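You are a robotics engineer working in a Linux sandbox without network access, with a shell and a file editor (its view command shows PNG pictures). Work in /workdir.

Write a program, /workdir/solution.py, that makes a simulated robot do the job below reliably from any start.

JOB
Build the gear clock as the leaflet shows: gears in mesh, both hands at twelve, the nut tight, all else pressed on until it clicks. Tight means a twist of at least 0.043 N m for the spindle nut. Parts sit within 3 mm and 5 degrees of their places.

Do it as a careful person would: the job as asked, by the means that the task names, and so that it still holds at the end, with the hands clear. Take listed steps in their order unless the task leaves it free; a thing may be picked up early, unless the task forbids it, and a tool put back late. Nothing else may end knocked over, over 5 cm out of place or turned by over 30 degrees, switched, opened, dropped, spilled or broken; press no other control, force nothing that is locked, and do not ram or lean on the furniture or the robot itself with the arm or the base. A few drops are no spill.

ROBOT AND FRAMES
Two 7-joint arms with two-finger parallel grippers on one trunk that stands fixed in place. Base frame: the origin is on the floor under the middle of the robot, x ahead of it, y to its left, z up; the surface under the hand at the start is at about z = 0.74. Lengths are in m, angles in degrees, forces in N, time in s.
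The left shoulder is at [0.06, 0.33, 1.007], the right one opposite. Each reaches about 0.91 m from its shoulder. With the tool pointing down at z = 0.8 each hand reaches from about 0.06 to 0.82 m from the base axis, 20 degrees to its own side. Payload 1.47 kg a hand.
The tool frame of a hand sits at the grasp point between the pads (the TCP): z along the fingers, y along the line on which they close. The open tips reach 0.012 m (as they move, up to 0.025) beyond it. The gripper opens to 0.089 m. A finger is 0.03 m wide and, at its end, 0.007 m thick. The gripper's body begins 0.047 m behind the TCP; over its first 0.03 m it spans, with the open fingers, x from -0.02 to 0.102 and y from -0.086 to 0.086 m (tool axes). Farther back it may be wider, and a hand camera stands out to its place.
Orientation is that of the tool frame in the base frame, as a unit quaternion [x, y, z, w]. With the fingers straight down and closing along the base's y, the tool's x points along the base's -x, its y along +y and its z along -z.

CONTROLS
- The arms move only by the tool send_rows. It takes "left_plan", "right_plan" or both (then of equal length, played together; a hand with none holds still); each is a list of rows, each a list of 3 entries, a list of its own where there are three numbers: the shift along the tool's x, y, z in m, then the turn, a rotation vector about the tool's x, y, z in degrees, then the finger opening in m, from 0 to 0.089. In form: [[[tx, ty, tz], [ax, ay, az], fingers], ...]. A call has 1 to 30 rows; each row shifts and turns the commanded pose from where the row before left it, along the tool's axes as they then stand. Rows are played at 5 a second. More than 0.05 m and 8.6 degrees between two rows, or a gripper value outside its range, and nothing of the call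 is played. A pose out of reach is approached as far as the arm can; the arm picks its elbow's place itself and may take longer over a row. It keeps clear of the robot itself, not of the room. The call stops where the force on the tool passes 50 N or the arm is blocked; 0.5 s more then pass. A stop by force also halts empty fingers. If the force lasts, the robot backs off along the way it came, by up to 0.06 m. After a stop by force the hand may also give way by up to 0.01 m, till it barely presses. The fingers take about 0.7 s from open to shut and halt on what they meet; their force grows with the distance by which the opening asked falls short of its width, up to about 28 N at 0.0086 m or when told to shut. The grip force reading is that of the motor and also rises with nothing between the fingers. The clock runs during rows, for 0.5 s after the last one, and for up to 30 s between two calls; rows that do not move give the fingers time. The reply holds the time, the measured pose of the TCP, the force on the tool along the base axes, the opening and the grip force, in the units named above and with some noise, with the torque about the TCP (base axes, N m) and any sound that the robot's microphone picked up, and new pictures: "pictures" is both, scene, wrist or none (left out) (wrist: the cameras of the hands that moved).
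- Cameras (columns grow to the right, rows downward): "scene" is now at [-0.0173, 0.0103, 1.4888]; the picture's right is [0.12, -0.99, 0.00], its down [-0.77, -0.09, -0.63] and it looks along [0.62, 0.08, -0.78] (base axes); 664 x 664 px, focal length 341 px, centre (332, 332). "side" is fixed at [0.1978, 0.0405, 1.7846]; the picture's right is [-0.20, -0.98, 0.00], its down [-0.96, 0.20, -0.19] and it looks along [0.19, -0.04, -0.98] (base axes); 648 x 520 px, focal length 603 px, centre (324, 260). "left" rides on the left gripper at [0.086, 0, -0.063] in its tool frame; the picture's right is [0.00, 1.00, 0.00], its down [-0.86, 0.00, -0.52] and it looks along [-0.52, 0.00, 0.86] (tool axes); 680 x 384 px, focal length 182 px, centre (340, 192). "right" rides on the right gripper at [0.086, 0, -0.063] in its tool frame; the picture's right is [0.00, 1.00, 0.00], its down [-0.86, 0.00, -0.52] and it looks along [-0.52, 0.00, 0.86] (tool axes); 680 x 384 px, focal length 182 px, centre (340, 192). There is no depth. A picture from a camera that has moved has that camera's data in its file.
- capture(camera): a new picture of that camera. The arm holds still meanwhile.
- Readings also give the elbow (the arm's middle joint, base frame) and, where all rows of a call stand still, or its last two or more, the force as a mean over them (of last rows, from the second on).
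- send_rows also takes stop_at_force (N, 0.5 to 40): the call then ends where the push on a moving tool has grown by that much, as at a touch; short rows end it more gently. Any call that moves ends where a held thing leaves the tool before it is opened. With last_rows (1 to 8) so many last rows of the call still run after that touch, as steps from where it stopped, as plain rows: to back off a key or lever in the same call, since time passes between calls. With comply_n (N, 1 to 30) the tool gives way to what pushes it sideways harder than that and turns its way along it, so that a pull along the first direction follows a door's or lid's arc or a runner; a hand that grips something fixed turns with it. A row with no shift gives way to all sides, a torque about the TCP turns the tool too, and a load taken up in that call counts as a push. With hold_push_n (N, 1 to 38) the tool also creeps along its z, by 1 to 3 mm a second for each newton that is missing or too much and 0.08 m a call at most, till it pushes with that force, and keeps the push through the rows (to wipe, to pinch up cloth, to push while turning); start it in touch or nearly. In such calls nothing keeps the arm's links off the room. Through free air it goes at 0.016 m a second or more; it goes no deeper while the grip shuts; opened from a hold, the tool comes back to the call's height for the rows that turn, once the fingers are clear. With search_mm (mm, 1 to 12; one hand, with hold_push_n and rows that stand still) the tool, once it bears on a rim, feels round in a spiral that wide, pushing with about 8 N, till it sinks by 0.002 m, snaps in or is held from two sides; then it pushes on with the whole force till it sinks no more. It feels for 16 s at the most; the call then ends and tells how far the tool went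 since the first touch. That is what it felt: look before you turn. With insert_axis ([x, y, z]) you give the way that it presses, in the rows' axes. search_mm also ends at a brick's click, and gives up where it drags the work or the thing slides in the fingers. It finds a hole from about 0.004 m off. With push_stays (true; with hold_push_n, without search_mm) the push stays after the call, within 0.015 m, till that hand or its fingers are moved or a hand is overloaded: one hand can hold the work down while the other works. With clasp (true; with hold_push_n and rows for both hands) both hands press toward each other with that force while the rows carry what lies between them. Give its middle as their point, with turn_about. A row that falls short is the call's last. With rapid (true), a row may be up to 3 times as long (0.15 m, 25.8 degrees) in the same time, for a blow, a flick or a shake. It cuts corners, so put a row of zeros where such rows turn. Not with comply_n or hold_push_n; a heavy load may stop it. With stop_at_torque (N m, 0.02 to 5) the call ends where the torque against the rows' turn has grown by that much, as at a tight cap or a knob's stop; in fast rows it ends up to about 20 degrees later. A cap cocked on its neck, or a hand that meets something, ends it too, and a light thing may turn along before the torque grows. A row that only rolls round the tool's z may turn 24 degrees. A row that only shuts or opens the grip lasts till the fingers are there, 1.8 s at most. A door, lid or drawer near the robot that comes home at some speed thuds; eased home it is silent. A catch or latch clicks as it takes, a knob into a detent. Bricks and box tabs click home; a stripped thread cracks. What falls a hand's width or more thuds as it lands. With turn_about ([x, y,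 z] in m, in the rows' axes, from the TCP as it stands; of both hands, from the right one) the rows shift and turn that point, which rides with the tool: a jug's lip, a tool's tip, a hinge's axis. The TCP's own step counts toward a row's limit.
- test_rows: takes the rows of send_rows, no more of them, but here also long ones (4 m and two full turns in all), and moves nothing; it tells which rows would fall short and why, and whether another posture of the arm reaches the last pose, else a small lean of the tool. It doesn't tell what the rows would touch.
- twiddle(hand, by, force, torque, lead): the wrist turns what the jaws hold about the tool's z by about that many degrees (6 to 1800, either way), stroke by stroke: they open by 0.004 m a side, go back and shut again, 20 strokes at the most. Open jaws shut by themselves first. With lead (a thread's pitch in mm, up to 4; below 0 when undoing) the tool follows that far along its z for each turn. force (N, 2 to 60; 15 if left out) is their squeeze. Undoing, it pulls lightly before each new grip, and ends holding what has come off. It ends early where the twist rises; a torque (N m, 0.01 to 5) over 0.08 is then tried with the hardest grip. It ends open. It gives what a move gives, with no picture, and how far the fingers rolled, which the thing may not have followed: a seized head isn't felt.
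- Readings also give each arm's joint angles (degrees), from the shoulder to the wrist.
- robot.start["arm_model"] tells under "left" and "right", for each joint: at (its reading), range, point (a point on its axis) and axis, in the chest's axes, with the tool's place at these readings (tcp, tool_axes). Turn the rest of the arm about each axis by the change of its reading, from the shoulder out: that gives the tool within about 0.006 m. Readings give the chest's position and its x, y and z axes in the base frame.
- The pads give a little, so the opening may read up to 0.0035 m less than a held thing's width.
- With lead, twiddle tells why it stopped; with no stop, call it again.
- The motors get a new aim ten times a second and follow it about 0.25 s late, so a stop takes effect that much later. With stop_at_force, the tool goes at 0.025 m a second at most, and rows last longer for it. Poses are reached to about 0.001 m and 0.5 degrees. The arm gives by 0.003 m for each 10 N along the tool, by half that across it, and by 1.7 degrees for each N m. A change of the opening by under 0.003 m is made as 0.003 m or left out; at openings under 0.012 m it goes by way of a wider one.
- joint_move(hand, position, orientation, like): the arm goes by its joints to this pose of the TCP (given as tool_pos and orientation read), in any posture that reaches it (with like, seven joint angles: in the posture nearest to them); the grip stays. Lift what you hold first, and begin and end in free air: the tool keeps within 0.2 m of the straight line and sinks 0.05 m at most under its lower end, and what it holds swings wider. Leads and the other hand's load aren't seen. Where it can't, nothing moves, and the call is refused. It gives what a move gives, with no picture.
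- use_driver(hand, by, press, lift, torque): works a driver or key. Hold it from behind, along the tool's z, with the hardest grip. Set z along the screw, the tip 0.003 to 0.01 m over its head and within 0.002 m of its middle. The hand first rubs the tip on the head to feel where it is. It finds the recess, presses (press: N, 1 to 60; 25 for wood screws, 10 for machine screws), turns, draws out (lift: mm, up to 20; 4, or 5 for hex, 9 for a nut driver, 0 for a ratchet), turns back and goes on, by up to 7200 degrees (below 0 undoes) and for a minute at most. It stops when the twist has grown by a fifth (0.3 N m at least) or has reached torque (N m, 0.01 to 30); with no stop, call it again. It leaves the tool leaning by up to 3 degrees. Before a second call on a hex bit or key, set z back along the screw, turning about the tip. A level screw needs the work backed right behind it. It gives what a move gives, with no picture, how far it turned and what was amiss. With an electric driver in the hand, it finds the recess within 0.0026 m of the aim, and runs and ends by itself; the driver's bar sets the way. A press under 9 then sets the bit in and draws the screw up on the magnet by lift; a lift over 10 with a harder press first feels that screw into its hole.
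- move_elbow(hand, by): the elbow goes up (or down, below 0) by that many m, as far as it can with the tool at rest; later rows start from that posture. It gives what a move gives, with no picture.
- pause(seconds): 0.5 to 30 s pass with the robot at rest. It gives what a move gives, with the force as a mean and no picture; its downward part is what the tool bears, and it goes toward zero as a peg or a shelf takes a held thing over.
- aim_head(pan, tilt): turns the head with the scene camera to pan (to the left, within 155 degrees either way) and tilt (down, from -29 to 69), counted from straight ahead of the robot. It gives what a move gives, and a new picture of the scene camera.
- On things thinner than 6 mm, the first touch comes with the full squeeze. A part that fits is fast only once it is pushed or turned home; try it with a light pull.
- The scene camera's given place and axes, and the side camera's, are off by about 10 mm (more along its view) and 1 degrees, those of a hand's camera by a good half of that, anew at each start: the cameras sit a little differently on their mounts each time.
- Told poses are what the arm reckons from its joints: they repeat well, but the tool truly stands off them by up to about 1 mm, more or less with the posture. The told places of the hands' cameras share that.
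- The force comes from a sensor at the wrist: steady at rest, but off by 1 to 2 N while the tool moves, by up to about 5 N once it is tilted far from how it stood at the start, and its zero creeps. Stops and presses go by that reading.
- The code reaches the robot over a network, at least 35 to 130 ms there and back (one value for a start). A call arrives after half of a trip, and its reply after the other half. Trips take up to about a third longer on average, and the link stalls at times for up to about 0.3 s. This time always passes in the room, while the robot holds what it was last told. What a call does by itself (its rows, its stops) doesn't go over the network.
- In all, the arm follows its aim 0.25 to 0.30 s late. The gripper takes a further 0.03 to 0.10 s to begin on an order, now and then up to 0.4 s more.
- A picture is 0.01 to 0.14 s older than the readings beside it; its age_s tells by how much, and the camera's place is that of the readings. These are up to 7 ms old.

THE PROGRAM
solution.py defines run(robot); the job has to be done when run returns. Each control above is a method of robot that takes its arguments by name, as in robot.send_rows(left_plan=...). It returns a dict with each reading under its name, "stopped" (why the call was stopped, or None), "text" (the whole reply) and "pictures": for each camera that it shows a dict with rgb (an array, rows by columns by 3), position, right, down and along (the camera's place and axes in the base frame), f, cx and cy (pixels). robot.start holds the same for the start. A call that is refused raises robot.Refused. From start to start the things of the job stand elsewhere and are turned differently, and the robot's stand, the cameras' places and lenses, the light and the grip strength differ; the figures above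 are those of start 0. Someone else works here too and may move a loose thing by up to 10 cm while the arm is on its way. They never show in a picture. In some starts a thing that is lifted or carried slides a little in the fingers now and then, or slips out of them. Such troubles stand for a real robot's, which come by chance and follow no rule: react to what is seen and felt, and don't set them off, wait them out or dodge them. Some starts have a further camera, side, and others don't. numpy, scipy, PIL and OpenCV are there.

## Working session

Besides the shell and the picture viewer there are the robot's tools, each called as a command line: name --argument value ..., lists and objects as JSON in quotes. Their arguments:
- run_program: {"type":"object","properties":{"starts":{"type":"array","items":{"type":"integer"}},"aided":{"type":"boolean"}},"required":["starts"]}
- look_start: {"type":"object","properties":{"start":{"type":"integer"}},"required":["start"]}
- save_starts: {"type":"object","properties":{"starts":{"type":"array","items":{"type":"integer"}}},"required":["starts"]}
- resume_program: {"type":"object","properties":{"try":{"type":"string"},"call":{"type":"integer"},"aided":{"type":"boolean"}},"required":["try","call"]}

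Start 0 reads:
clock: 0.0
left_tool_pos: [0.4836, 0.256, 0.9867]
left_orientation: [0.0, 1.0, 0.0, 0.0]
left_force: [0.0, 0.0, 0.0]
left_moment: [0.0, 0.0, 0.0]
left_finger_gap: 0.0889
left_finger_force: 0.1
left_joint angles: [34.6, -9.0, -23.3, 122.6, -3.9, 65.7, -166.9]
left_elbow: [0.073, 0.3458, 1.304]
right_tool_pos: [0.4521, -0.1011, 1.0438]
right_orientation: [0.001, 1.0, 0.002, 0.0]
right_force: [0.0, 0.0, 0.0]
right_moment: [0.0, 0.0, 0.0]
right_finger_gap: 0.0889
right_finger_force: 0.0
right_joint angles: [30.4, -5.0, -0.2, 109.9, 0.2, 75.0, -149.7]
right_elbow: [0.0829, -0.3171, 1.3029]
chest position: [-0.0001, 0.0, 1.0069]
chest axes: [[1.0, 0.0, 0.0], [0.0, 1.0, 0.0], [0.0, 0.0, 1.0]]
head pan, tilt: [6.9, 51.2]
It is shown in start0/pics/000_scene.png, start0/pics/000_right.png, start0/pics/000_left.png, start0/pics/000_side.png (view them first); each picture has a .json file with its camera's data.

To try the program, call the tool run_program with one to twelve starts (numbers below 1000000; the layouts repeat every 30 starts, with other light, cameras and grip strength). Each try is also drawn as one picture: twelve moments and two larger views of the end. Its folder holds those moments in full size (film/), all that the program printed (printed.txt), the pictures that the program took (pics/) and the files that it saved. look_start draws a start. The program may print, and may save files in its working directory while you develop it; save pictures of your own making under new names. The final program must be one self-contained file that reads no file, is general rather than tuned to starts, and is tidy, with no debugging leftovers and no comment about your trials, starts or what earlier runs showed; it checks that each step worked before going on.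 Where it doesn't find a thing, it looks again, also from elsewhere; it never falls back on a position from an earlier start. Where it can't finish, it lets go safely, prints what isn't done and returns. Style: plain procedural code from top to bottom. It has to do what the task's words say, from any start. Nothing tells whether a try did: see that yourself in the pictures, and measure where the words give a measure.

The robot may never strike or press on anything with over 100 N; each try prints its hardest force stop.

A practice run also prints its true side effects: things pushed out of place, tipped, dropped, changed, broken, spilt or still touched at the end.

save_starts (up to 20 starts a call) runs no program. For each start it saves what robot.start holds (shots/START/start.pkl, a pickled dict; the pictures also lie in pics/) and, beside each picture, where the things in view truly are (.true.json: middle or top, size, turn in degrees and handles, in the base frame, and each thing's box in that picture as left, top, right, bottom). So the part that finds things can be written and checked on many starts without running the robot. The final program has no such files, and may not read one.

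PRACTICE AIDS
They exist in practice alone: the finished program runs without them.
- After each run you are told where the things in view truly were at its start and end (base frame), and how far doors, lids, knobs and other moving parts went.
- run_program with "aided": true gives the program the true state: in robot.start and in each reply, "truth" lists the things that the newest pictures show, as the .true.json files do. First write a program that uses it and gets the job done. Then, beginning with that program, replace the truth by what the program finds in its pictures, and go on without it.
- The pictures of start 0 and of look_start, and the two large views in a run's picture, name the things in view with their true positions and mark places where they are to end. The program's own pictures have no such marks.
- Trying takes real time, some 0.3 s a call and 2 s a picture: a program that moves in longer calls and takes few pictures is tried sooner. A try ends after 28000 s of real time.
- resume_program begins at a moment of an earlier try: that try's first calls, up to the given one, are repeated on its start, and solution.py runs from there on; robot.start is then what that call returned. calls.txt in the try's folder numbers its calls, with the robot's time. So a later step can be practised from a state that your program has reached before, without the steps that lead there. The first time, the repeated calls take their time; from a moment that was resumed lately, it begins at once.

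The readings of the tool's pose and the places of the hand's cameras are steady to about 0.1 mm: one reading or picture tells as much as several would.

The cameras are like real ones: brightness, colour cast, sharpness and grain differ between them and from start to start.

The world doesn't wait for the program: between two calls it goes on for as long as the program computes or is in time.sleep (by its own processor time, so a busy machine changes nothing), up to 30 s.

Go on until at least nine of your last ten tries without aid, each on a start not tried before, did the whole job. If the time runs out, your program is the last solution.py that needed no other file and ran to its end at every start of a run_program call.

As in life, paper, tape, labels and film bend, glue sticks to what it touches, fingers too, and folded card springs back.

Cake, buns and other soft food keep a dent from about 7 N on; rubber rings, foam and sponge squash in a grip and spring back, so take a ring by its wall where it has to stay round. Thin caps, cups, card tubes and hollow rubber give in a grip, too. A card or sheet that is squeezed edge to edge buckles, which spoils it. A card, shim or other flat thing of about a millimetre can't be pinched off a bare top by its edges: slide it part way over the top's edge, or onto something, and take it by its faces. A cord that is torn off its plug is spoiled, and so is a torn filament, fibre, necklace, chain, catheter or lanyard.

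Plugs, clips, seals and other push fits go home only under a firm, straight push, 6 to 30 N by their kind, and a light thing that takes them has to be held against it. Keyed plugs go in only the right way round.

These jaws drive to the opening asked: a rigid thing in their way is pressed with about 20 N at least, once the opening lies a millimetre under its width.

```bash
cd /workdir; ls -laR . | head -60; cat start0/pics/*.json; nproc; free -g; python3 -c "import numpy, scipy, cv2, PIL, sys; print(sys.version, numpy.__version__, scipy.__version__, cv2.__version__, PIL.__version__)"; pip list 2>/dev/null
```

```text
.:
total 16
drwxr-xr-x  4 agent agent 4096 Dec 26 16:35 .
drwxr-xr-x 22 root  root  4096 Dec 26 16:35 ..
drwxr-xr-x  2 agent agent 4096 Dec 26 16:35 pics
drwxr-xr-x  3 agent agent 4096 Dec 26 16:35 start0

./pics:
total 8
drwxr-xr-x 2 agent agent 4096 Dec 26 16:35 .
drwxr-xr-x 4 agent agent 4096 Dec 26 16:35 ..

./start0:
total 12
drwxr-xr-x 3 agent agent 4096 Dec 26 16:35 .
drwxr-xr-x 4 agent agent 4096 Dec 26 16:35 ..
drwxr-xr-x 2 agent agent 4096 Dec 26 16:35 pics

./start0/pics:
total 1868
drwxr-xr-x 2 agent agent   4096 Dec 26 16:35 .
drwxr-xr-x 3 agent agent   4096 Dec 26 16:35 ..
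-rw-r--r-- 1 agent agent    193 Jan  1  1970 000_left.json
-rw-r--r-- 1 agent agent 397966 Jan  1  1970 000_left.png
-rw-r--r-- 1 agent agent    191 Jan  1  1970 000_right.json
-rw-r--r-- 1 agent agent 414586 Jan  1  1970 000_right.png
-rw-r--r-- 1 agent agent    199 Jan  1  1970 000_scene.json
-rw-r--r-- 1 agent agent 593178 Jan  1  1970 000_scene.png
-rw-r--r-- 1 agent agent    199 Jan  1  1970 000_side.json
-rw-r--r-- 1 agent agent 473975 Jan  1  1970 000_side.png
{"position": [0.3979, 0.2572, 1.0501], "right": [0.001, 1.0, 0.0002], "down": [0.855, -0.0009, 0.5186], "along": [0.5186, -0.0004, -0.855], "f": 181.9, "cx": 340.0, "cy": 192.0, "age_s": 0.073}{"position": [0.3657, -0.1, 1.1071], "right": [0.0023, 1.0, 0.0032], "down": [0.8554, -0.0035, 0.518], "along": [0.518, 0.0015, -0.8554], "f": 181.9, "cx": 340.0, "cy": 192.0, "age_s": 0.093}{"position": [-0.0173, 0.0103, 1.4888], "right": [0.1201, -0.9928, 0.0], "down": [-0.7738, -0.0936, -0.6265], "along": [0.6219, 0.0752, -0.7795], "f": 341.0, "cx": 332.0, "cy": 332.0, "age_s": 0.071}{"position": [0.1978, 0.0405, 1.7846], "right": [-0.2048, -0.9788, 0.0], "down": [-0.9604, 0.2009, -0.1932], "along": [0.1891, -0.0396, -0.9812], "f": 603.2, "cx": 324.0, "cy": 260.0, "age_s": 0.076}2
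               total        used        free      shared  buff/cache   available
Mem:               3           0           3           0           0           3
Swap:              0           0           0
3.13.15 (main, Aug  5 2026, 12:25:43) [GCC 15.3.0] 2.3.5 1.16.1 4.12.0 12.3.0
```

View /workdir/start0/pics/000_scene.png

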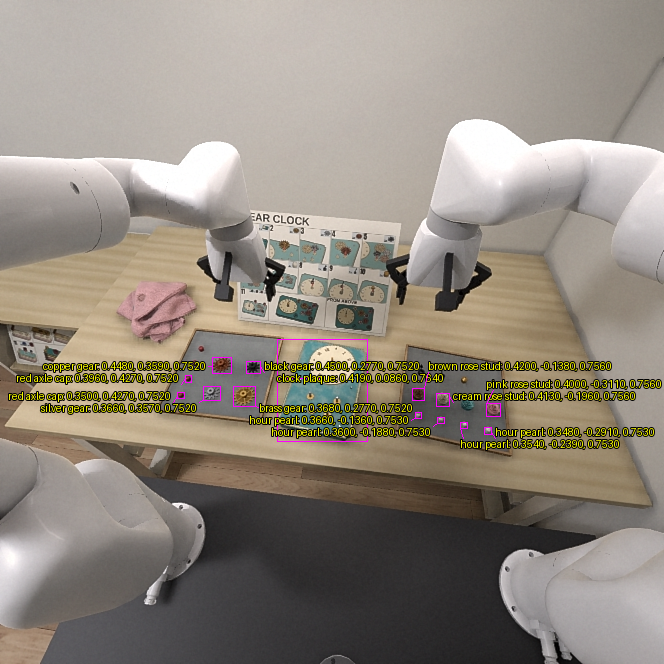

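View /workdir/start0/pics/000_right.png

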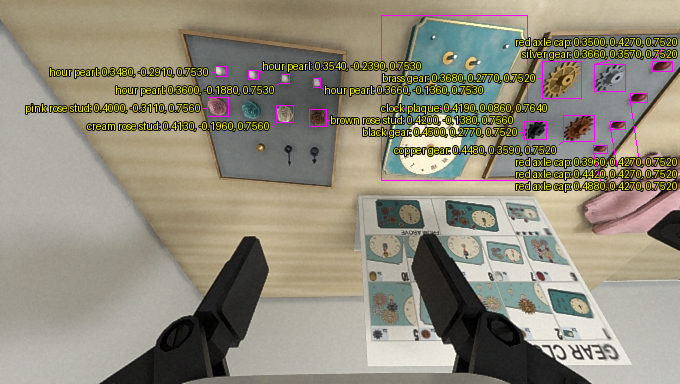

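View /workdir/start0/pics/000_left.png

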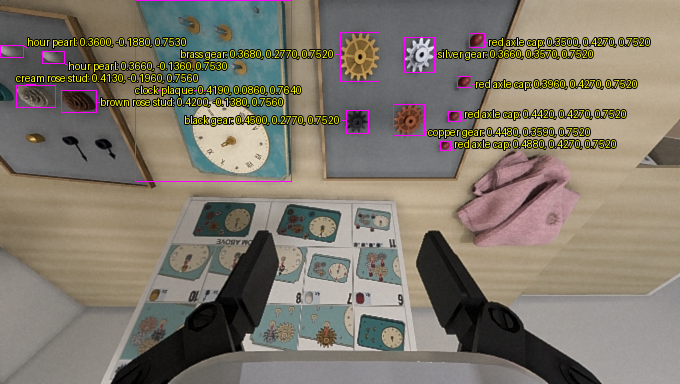

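View /workdir/start0/pics/000_side.png

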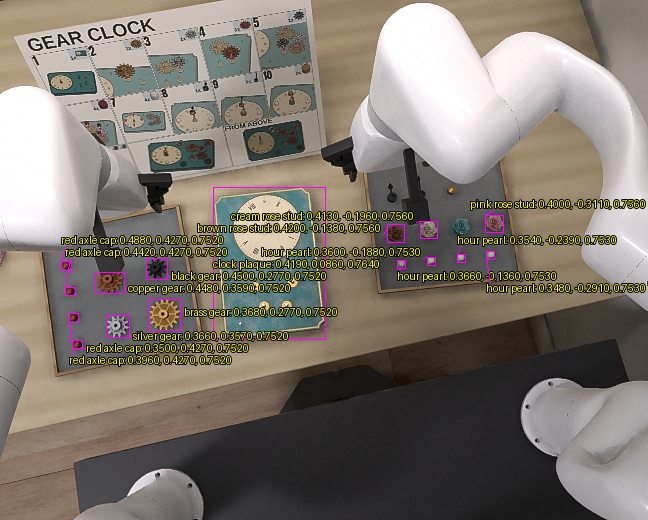

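save_starts --starts '[0,1,2,3,4,5,6,7,8,9,10,11,12,13,14,15,16,17,18,19]'

```text
shots/0: start.pkl, pics/000_scene.true.json, pics/000_right.true.json, pics/000_left.true.json, pics/000_side.true.json
shots/1: start.pkl, pics/000_scene.true.json, pics/000_right.true.json, pics/000_left.true.json, pics/000_side.true.json
shots/2: start.pkl, pics/000_scene.true.json, pics/000_right.true.json, pics/000_left.true.json, pics/000_side.true.json
shots/3: start.pkl, pics/000_scene.true.json, pics/000_right.true.json, pics/000_left.true.json, pics/000_side.true.json
shots/4: start.pkl, pics/000_scene.true.json, pics/000_right.true.json, pics/000_left.true.json, pics/000_side.true.json
shots/5: start.pkl, pics/000_scene.true.json, pics/000_right.true.json, pics/000_left.true.json, pics/000_side.true.json
shots/6: start.pkl, pics/000_scene.true.json, pics/000_right.true.json, pics/000_left.true.json, pics/000_side.true.json
shots/7: start.pkl, pics/000_scene.true.json, pics/000_right.true.json, pics/000_left.true.json, pics/000_side.true.json
shots/8: start.pkl, pics/000_scene.true.json, pics/000_right.true.json, pics/000_left.true.json, pics/000_side.true.json
shots/9: start.pkl, pics/000_scene.true.json, pics/000_right.true.json, pics/000_left.true.json, pics/000_side.true.json
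shots/10: start.pkl, pics/000_scene.true.json, pics/000_right.true.json, pics/000_left.true.json, pics/000_side.true.json
shots/11: start.pkl, pics/000_scene.true.json, pics/000_right.true.json, pics/000_left.true.json, pics/000_side.true.json
shots/12: start.pkl, pics/000_scene.true.json, pics/000_right.true.json, pics/000_left.true.json, pics/000_side.true.json
shots/13: start.pkl, pics/000_scene.true.json, pics/000_right.true.json, pics/000_left.true.json, pics/000_side.true.json
shots/14: start.pkl, pics/000_scene.true.json, pics/000_right.true.json, pics/000_left.true.json, pics/000_side.true.json
shots/15: start.pkl, pics/000_scene.true.json, pics/000_right.true.json, pics/000_left.true.json, pics/000_side.true.json
shots/16: start.pkl, pics/000_scene.true.json, pics/000_right.true.json, pics/000_left.true.json, pics/000_side.true.json
shots/17: start.pkl, pics/000_scene.true.json, pics/000_right.true.json, pics/000_left.true.json, pics/000_side.true.json
shots/18: start.pkl, pics/000_scene.true.json, pics/000_right.true.json, pics/000_left.true.json, pics/000_side.true.json
shots/19: start.pkl, pics/000_scene.true.json, pics/000_right.true.json, pics/000_left.true.json, pics/000_side.true.json
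```

save_starts --starts '[20,21,22,23,24,25,26,27,28,29]'

```text
shots/20: start.pkl, pics/000_scene.true.json, pics/000_right.true.json, pics/000_left.true.json, pics/000_side.true.json
shots/21: start.pkl, pics/000_scene.true.json, pics/000_right.true.json, pics/000_left.true.json, pics/000_side.true.json
shots/22: start.pkl, pics/000_scene.true.json, pics/000_right.true.json, pics/000_left.true.json, pics/000_side.true.json
shots/23: start.pkl, pics/000_scene.true.json, pics/000_right.true.json, pics/000_left.true.json, pics/000_side.true.json
shots/24: start.pkl, pics/000_scene.true.json, pics/000_right.true.json, pics/000_left.true.json, pics/000_side.true.json
shots/25: start.pkl, pics/000_scene.true.json, pics/000_right.true.json, pics/000_left.true.json, pics/000_side.true.json
shots/26: start.pkl, pics/000_scene.true.json, pics/000_right.true.json, pics/000_left.true.json, pics/000_side.true.json
shots/27: start.pkl, pics/000_scene.true.json, pics/000_right.true.json, pics/000_left.true.json, pics/000_side.true.json
shots/28: start.pkl, pics/000_scene.true.json, pics/000_right.true.json, pics/000_left.true.json, pics/000_side.true.json
shots/29: start.pkl, pics/000_scene.true.json, pics/000_right.true.json, pics/000_left.true.json, pics/000_side.true.json
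```

```bash
cd /workdir; ls -R shots/0 shots/25; cat shots/0/pics/000_scene.true.json; echo; cat shots/0/pics/000_left.true.json; python3 -c "
import pickle
s=pickle.load(open('shots/0/start.pkl','rb'))
for k,v in s.items():
    if k=='pictures':
        for c,p in v.items(): print(c,{a:(b.shape if a=='rgb' else b) for a,b in p.items()})
    else: print(k,v)
"
```

```text
shots/0:
pics
start.pkl

shots/0/pics:
000_left.json
000_left.png
000_left.true.json
000_right.json
000_right.png
000_right.true.json
000_scene.json
000_scene.png
000_scene.true.json
000_side.json
000_side.png
000_side.true.json

shots/25:
pics
start.pkl

shots/25/pics:
000_left.json
000_left.png
000_left.true.json
000_right.json
000_right.png
000_right.true.json
000_scene.json
000_scene.png
000_scene.true.json
000_side.json
000_side.png
000_side.true.json
{"time_s": 0.0, "things": [{"name": "clock plaque", "centre": [0.419, 0.086, 0.764], "size": [0.25, 0.17, 0.049], "yaw": 174.0, "tilt": 0, "foot_top_z": [0.74, 0.789], "box": [277, 339, 367, 441]}, {"name": "brass gear", "centre": [0.368, 0.277, 0.752], "size": [0.053, 0.053, 0.013], "yaw": 22.0, "tilt": 0, "foot_top_z": [0.746, 0.759], "box": [233, 386, 255, 406]}, {"name": "silver gear", "centre": [0.366, 0.357, 0.752], "size": [0.038, 0.038, 0.013], "yaw": -13.0, "tilt": 0, "foot_top_z": [0.746, 0.759], "box": [203, 386, 220, 400]}, {"name": "copper gear", "centre": [0.448, 0.359, 0.752], "size": [0.047, 0.046, 0.013], "yaw": 8.0, "tilt": 0, "foot_top_z": [0.746, 0.759], "box": [212, 357, 231, 373]}, {"name": "black gear", "centre": [0.45, 0.277, 0.752], "size": [0.035, 0.034, 0.013], "yaw": -20.0, "tilt": 0, "foot_top_z": [0.746, 0.759], "box": [246, 361, 260, 373]}, {"name": "red axle cap", "centre": [0.35, 0.427, 0.752], "size": [0.013, 0.013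, 0.012], "yaw": -90.0, "tilt": 0, "foot_top_z": [0.746, 0.758], "box": [177, 392, 184, 398]}, {"name": "red axle cap", "centre": [0.396, 0.427, 0.752], "size": [0.013, 0.013, 0.012], "yaw": -90.0, "tilt": 0, "foot_top_z": [0.746, 0.758], "box": [185, 375, 191, 382]}, {"name": "red axle cap", "centre": [0.442, 0.427, 0.752], "size": [0.013, 0.013, 0.012], "yaw": -90.0, "tilt": 0, "foot_top_z": [0.746, 0.758]}, {"name": "red axle cap", "centre": [0.488, 0.427, 0.752], "size": [0.013, 0.013, 0.012], "yaw": -90.0, "tilt": 0, "foot_top_z": [0.746, 0.758]}, {"name": "hour pearl", "centre": [0.366, -0.136, 0.753], "size": [0.012, 0.012, 0.014], "yaw": -97.0, "tilt": 0, "foot_top_z": [0.746, 0.76], "box": [415, 412, 421, 418]}, {"name": "hour pearl", "centre": [0.36, -0.188, 0.753], "size": [0.012, 0.012, 0.014], "yaw": -97.0, "tilt": 0, "foot_top_z": [0.746, 0.76], "box": [437, 417, 444, 423]}, {"name": "hour pearl", "centre": [0.354, -0.239, 0.753], "size": [0.012, 0.012, 0.014], "yaw": -97.0, "tilt": 0, "foot_top_z": [0.746, 0.76], "box": [460, 422, 467, 428]}, {"name": "hour pearl", "centre": [0.348, -0.291, 0.753], "size": [0.012, 0.012, 0.014], "yaw": -97.0, "tilt": 0, "foot_top_z": [0.746, 0.76], "box": [484, 427, 491, 434]}, {"name": "cream rose stud", "centre": [0.413, -0.196, 0.756], "size": [0.029, 0.029, 0.021], "yaw": -97.0, "tilt": 0, "foot_top_z": [0.746, 0.766], "box": [436, 393, 449, 406]}, {"name": "pink rose stud", "centre": [0.4, -0.311, 0.756], "size": [0.029, 0.029, 0.021], "yaw": -97.0, "tilt": 0, "foot_top_z": [0.746, 0.766], "box": [486, 403, 500, 416]}, {"name": "brown rose stud", "centre": [0.42, -0.138, 0.756], "size": [0.029, 0.029, 0.021], "yaw": -97.0, "tilt": 0, "foot_top_z": [0.746, 0.766], "box": [412, 388, 424, 400]}]}
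{"time_s": 0.0, "things": [{"name": "clock plaque", "centre": [0.419, 0.086, 0.764], "size": [0.25, 0.17, 0.049], "yaw": 174.0, "tilt": 0, "foot_top_z": [0.74, 0.789], "box": [135, 0, 291, 181]}, {"name": "brass gear", "centre": [0.368, 0.277, 0.752], "size": [0.053, 0.053, 0.013], "yaw": 22.0, "tilt": 0, "foot_top_z": [0.746, 0.759], "box": [340, 32, 379, 81]}, {"name": "silver gear", "centre": [0.366, 0.357, 0.752], "size": [0.038, 0.038, 0.013], "yaw": -13.0, "tilt": 0, "foot_top_z": [0.746, 0.759], "box": [404, 37, 434, 72]}, {"name": "copper gear", "centre": [0.448, 0.359, 0.752], "size": [0.047, 0.046, 0.013], "yaw": 8.0, "tilt": 0, "foot_top_z": [0.746, 0.759], "box": [393, 104, 424, 135]}, {"name": "black gear", "centre": [0.45, 0.277, 0.752], "size": [0.035, 0.034, 0.013], "yaw": -20.0, "tilt": 0, "foot_top_z": [0.746, 0.759], "box": [346, 110, 368, 133]}, {"name": "red axle cap", "centre": [0.35, 0.427, 0.752], "size": [0.013, 0.013, 0.012], "yaw": -90.0, "tilt": 0, "foot_top_z": [0.746, 0.758], "box": [469, 33, 484, 47]}, {"name": "red axle cap", "centre": [0.396, 0.427, 0.752], "size": [0.013, 0.013, 0.012], "yaw": -90.0, "tilt": 0, "foot_top_z": [0.746, 0.758], "box": [457, 76, 471, 87]}, {"name": "red axle cap", "centre": [0.442, 0.427, 0.752], "size": [0.013, 0.013, 0.012], "yaw": -90.0, "tilt": 0, "foot_top_z": [0.746, 0.758], "box": [448, 111, 460, 121]}, {"name": "red axle cap", "centre": [0.488, 0.427, 0.752], "size": [0.013, 0.013, 0.012], "yaw": -90.0, "tilt": 0, "foot_top_z": [0.746, 0.758], "box": [440, 141, 450, 150]}, {"name": "hour pearl", "centre": [0.366, -0.136, 0.753], "size": [0.012, 0.012, 0.014], "yaw": -97.0, "tilt": 0, "foot_top_z": [0.746, 0.76], "box": [42, 51, 64, 63]}, {"name": "hour pearl", "centre": [0.36, -0.188, 0.753], "size":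 [0.012, 0.012, 0.014], "yaw": -97.0, "tilt": 0, "foot_top_z": [0.746, 0.76], "box": [0, 45, 23, 57]}, {"name": "hour pearl", "centre": [0.354, -0.239, 0.753], "size": [0.012, 0.012, 0.014], "yaw": -97.0, "tilt": 0, "foot_top_z": [0.746, 0.76]}, {"name": "hour pearl", "centre": [0.348, -0.291, 0.753], "size": [0.012, 0.012, 0.014], "yaw": -97.0, "tilt": 0, "foot_top_z": [0.746, 0.76]}, {"name": "cream rose stud", "centre": [0.413, -0.196, 0.756], "size": [0.029, 0.029, 0.021], "yaw": -97.0, "tilt": 0, "foot_top_z": [0.746, 0.766], "box": [16, 85, 55, 107]}, {"name": "pink rose stud", "centre": [0.4, -0.311, 0.756], "size": [0.029, 0.029, 0.021], "yaw": -97.0, "tilt": 0, "foot_top_z": [0.746, 0.766]}, {"name": "brown rose stud", "centre": [0.42, -0.138, 0.756], "size": [0.029, 0.029, 0.021], "yaw": -97.0, "tilt": 0, "foot_top_z": [0.746, 0.766], "box": [61, 90, 96, 112]}]}stopped None
text clock: 0.0
left_tool_pos: [0.4836, 0.256, 0.9867]
left_orientation: [0.0, 1.0, 0.0, 0.0]
left_force: [0.0, 0.0, 0.0]
left_moment: [0.0, 0.0, 0.0]
left_finger_gap: 0.0889
left_finger_force: 0.1
left_joint angles: [34.6, -9.0, -23.3, 122.6, -3.9, 65.7, -166.9]
left_elbow: [0.073, 0.3458, 1.304]
right_tool_pos: [0.4521, -0.1011, 1.0438]
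right_orientation: [0.001, 1.0, 0.002, 0.0]
right_force: [0.0, 0.0, 0.0]
right_moment: [0.0, 0.0, 0.0]
right_finger_gap: 0.0889
right_finger_force: 0.0
right_joint angles: [30.4, -5.0, -0.2, 109.9, 0.2, 75.0, -149.7]
right_elbow: [0.0829, -0.3171, 1.3029]
chest position: [-0.0001, 0.0, 1.0069]
chest axes: [[1.0, 0.0, 0.0], [0.0, 1.0, 0.0], [0.0, 0.0, 1.0]]
head pan, tilt: [6.9, 51.2]
clock 0.0
left_tool_pos [0.4836, 0.256, 0.9867]
left_orientation [0.0, 1.0, 0.0, 0.0]
left_force [0.0, 0.0, 0.0]
left_moment [0.0, 0.0, 0.0]
left_finger_gap 0.0889
left_finger_force 0.1
left_joint angles [34.6, -9.0, -23.3, 122.6, -3.9, 65.7, -166.9]
left_elbow [0.073, 0.3458, 1.304]
right_tool_pos [0.4521, -0.1011, 1.0438]
right_orientation [0.001, 1.0, 0.002, 0.0]
right_force [0.0, 0.0, 0.0]
right_moment [0.0, 0.0, 0.0]
right_finger_gap 0.0889
right_finger_force 0.0
right_joint angles [30.4, -5.0, -0.2, 109.9, 0.2, 75.0, -149.7]
right_elbow [0.0829, -0.3171, 1.3029]
chest position [-0.0001, 0.0, 1.0069]
chest axes [[1.0, 0.0, 0.0], [0.0, 1.0, 0.0], [0.0, 0.0, 1.0]]
head pan, tilt [6.9, 51.2]
scene {'position': array([-0.0173,  0.0103,  1.4888]), 'right': array([ 0.1201, -0.9928,  0.    ]), 'down': array([-0.7738, -0.0936, -0.6265]), 'along': array([ 0.6219,  0.0752, -0.7795]), 'f': 341.0, 'cx': 332.0, 'cy': 332.0, 'age_s': 0.071, 'rgb': (664, 664, 3)}
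right {'position': array([ 0.3657, -0.1   ,  1.1071]), 'right': array([0.0023, 1.    , 0.0032]), 'down': array([ 0.8554, -0.0035,  0.518 ]), 'along': array([ 0.518 ,  0.0015, -0.8554]), 'f': 181.9, 'cx': 340.0, 'cy': 192.0, 'age_s': 0.093, 'rgb': (384, 680, 3)}
left {'position': array([0.3979, 0.2572, 1.0501]), 'right': array([1.e-03, 1.e+00, 2.e-04]), 'down': array([ 0.855 , -0.0009,  0.5186]), 'along': array([ 5.186e-01, -4.000e-04, -8.550e-01]), 'f': 181.9, 'cx': 340.0, 'cy': 192.0, 'age_s': 0.073, 'rgb': (384, 680, 3)}
side {'position': array([0.1978, 0.0405, 1.7846]), 'right': array([-0.2048, -0.9788,  0.    ]), 'down': array([-0.9604,  0.2009, -0.1932]), 'along': array([ 0.1891, -0.0396, -0.9812]), 'f': 603.2, 'cx': 324.0, 'cy': 260.0, 'age_s': 0.076, 'rgb': (520, 648, 3)}
arm_model {'left': {'at': [34.59, -9.0, -23.33, 122.6, -3.91, 65.72, -166.92], 'range': [[-175.0, 175.0], [-116.0, 118.0], [-175.0, 175.0], [-3.0, 181.0], [-175.0, 175.0], [-95.0, 178.0], [-175.0, 175.0]], 'point': [[0.06, 0.33, 0.0], [0.06, 0.33, 0.0], [0.0223, 0.356, 0.2894], [0.0733, 0.3461, 0.2969], [0.4095, 0.2731, 0.2266], [0.4095, 0.2731, 0.2266], [0.4835, 0.2559, 0.1296]], 'axis': [[0.0, 0.0, -1.0], [0.5677, 0.8232, 0.0], [0.1288, -0.0888, -0.9877], [0.1993, 0.978, -0.0619], [-0.8878, 0.207, 0.4111], [0.2272, 0.9739, 0.0002], [0.0, -0.0002, 1.0]], 'slides': [False, False, False, False, False, False, False], 'tcp': [0.4835, 0.2559, -0.0202], 'tool_axes': [[-1.0, 0.0008, 0.0], [0.0008, 1.0, 0.0002], [0.0, 0.0002, -1.0]]}, 'right': {'at': [30.38, -4.97, -0.17, 109.86, 0.18, 75.04, -149.69], 'range': [[-175.0, 175.0], [-116.0, 118.0], [-175.0, 175.0], [-3.0, 181.0], [-175.0, 175.0], [-95.0, 178.0], [-175.0, 175.0]], 'point': [[0.06, -0.33, 0.0], [0.06, -0.33, 0.0], [0.0381, -0.3428, 0.2919],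 [0.0833, -0.3165, 0.2964], [0.3865, -0.1399, 0.2833], [0.3865, -0.1399, 0.2833], [0.4522, -0.1014, 0.1864]], 'axis': [[0.0, 0.0, 1.0], [-0.5058, 0.8627, 0.0], [-0.0747, -0.0438, 0.9962], [-0.5033, 0.8641, 0.0003], [0.8351, 0.4864, -0.2571], [-0.5026, 0.8645, 0.0032], [-0.0007, 0.0033, -1.0]], 'slides': [False, False, False, False, False, False, False], 'tcp': [0.4521, -0.1009, 0.0366], 'tool_axes': [[-1.0, 0.0024, 0.0007], [0.0024, 1.0, 0.0033], [-0.0007, 0.0033, -1.0]]}}
```

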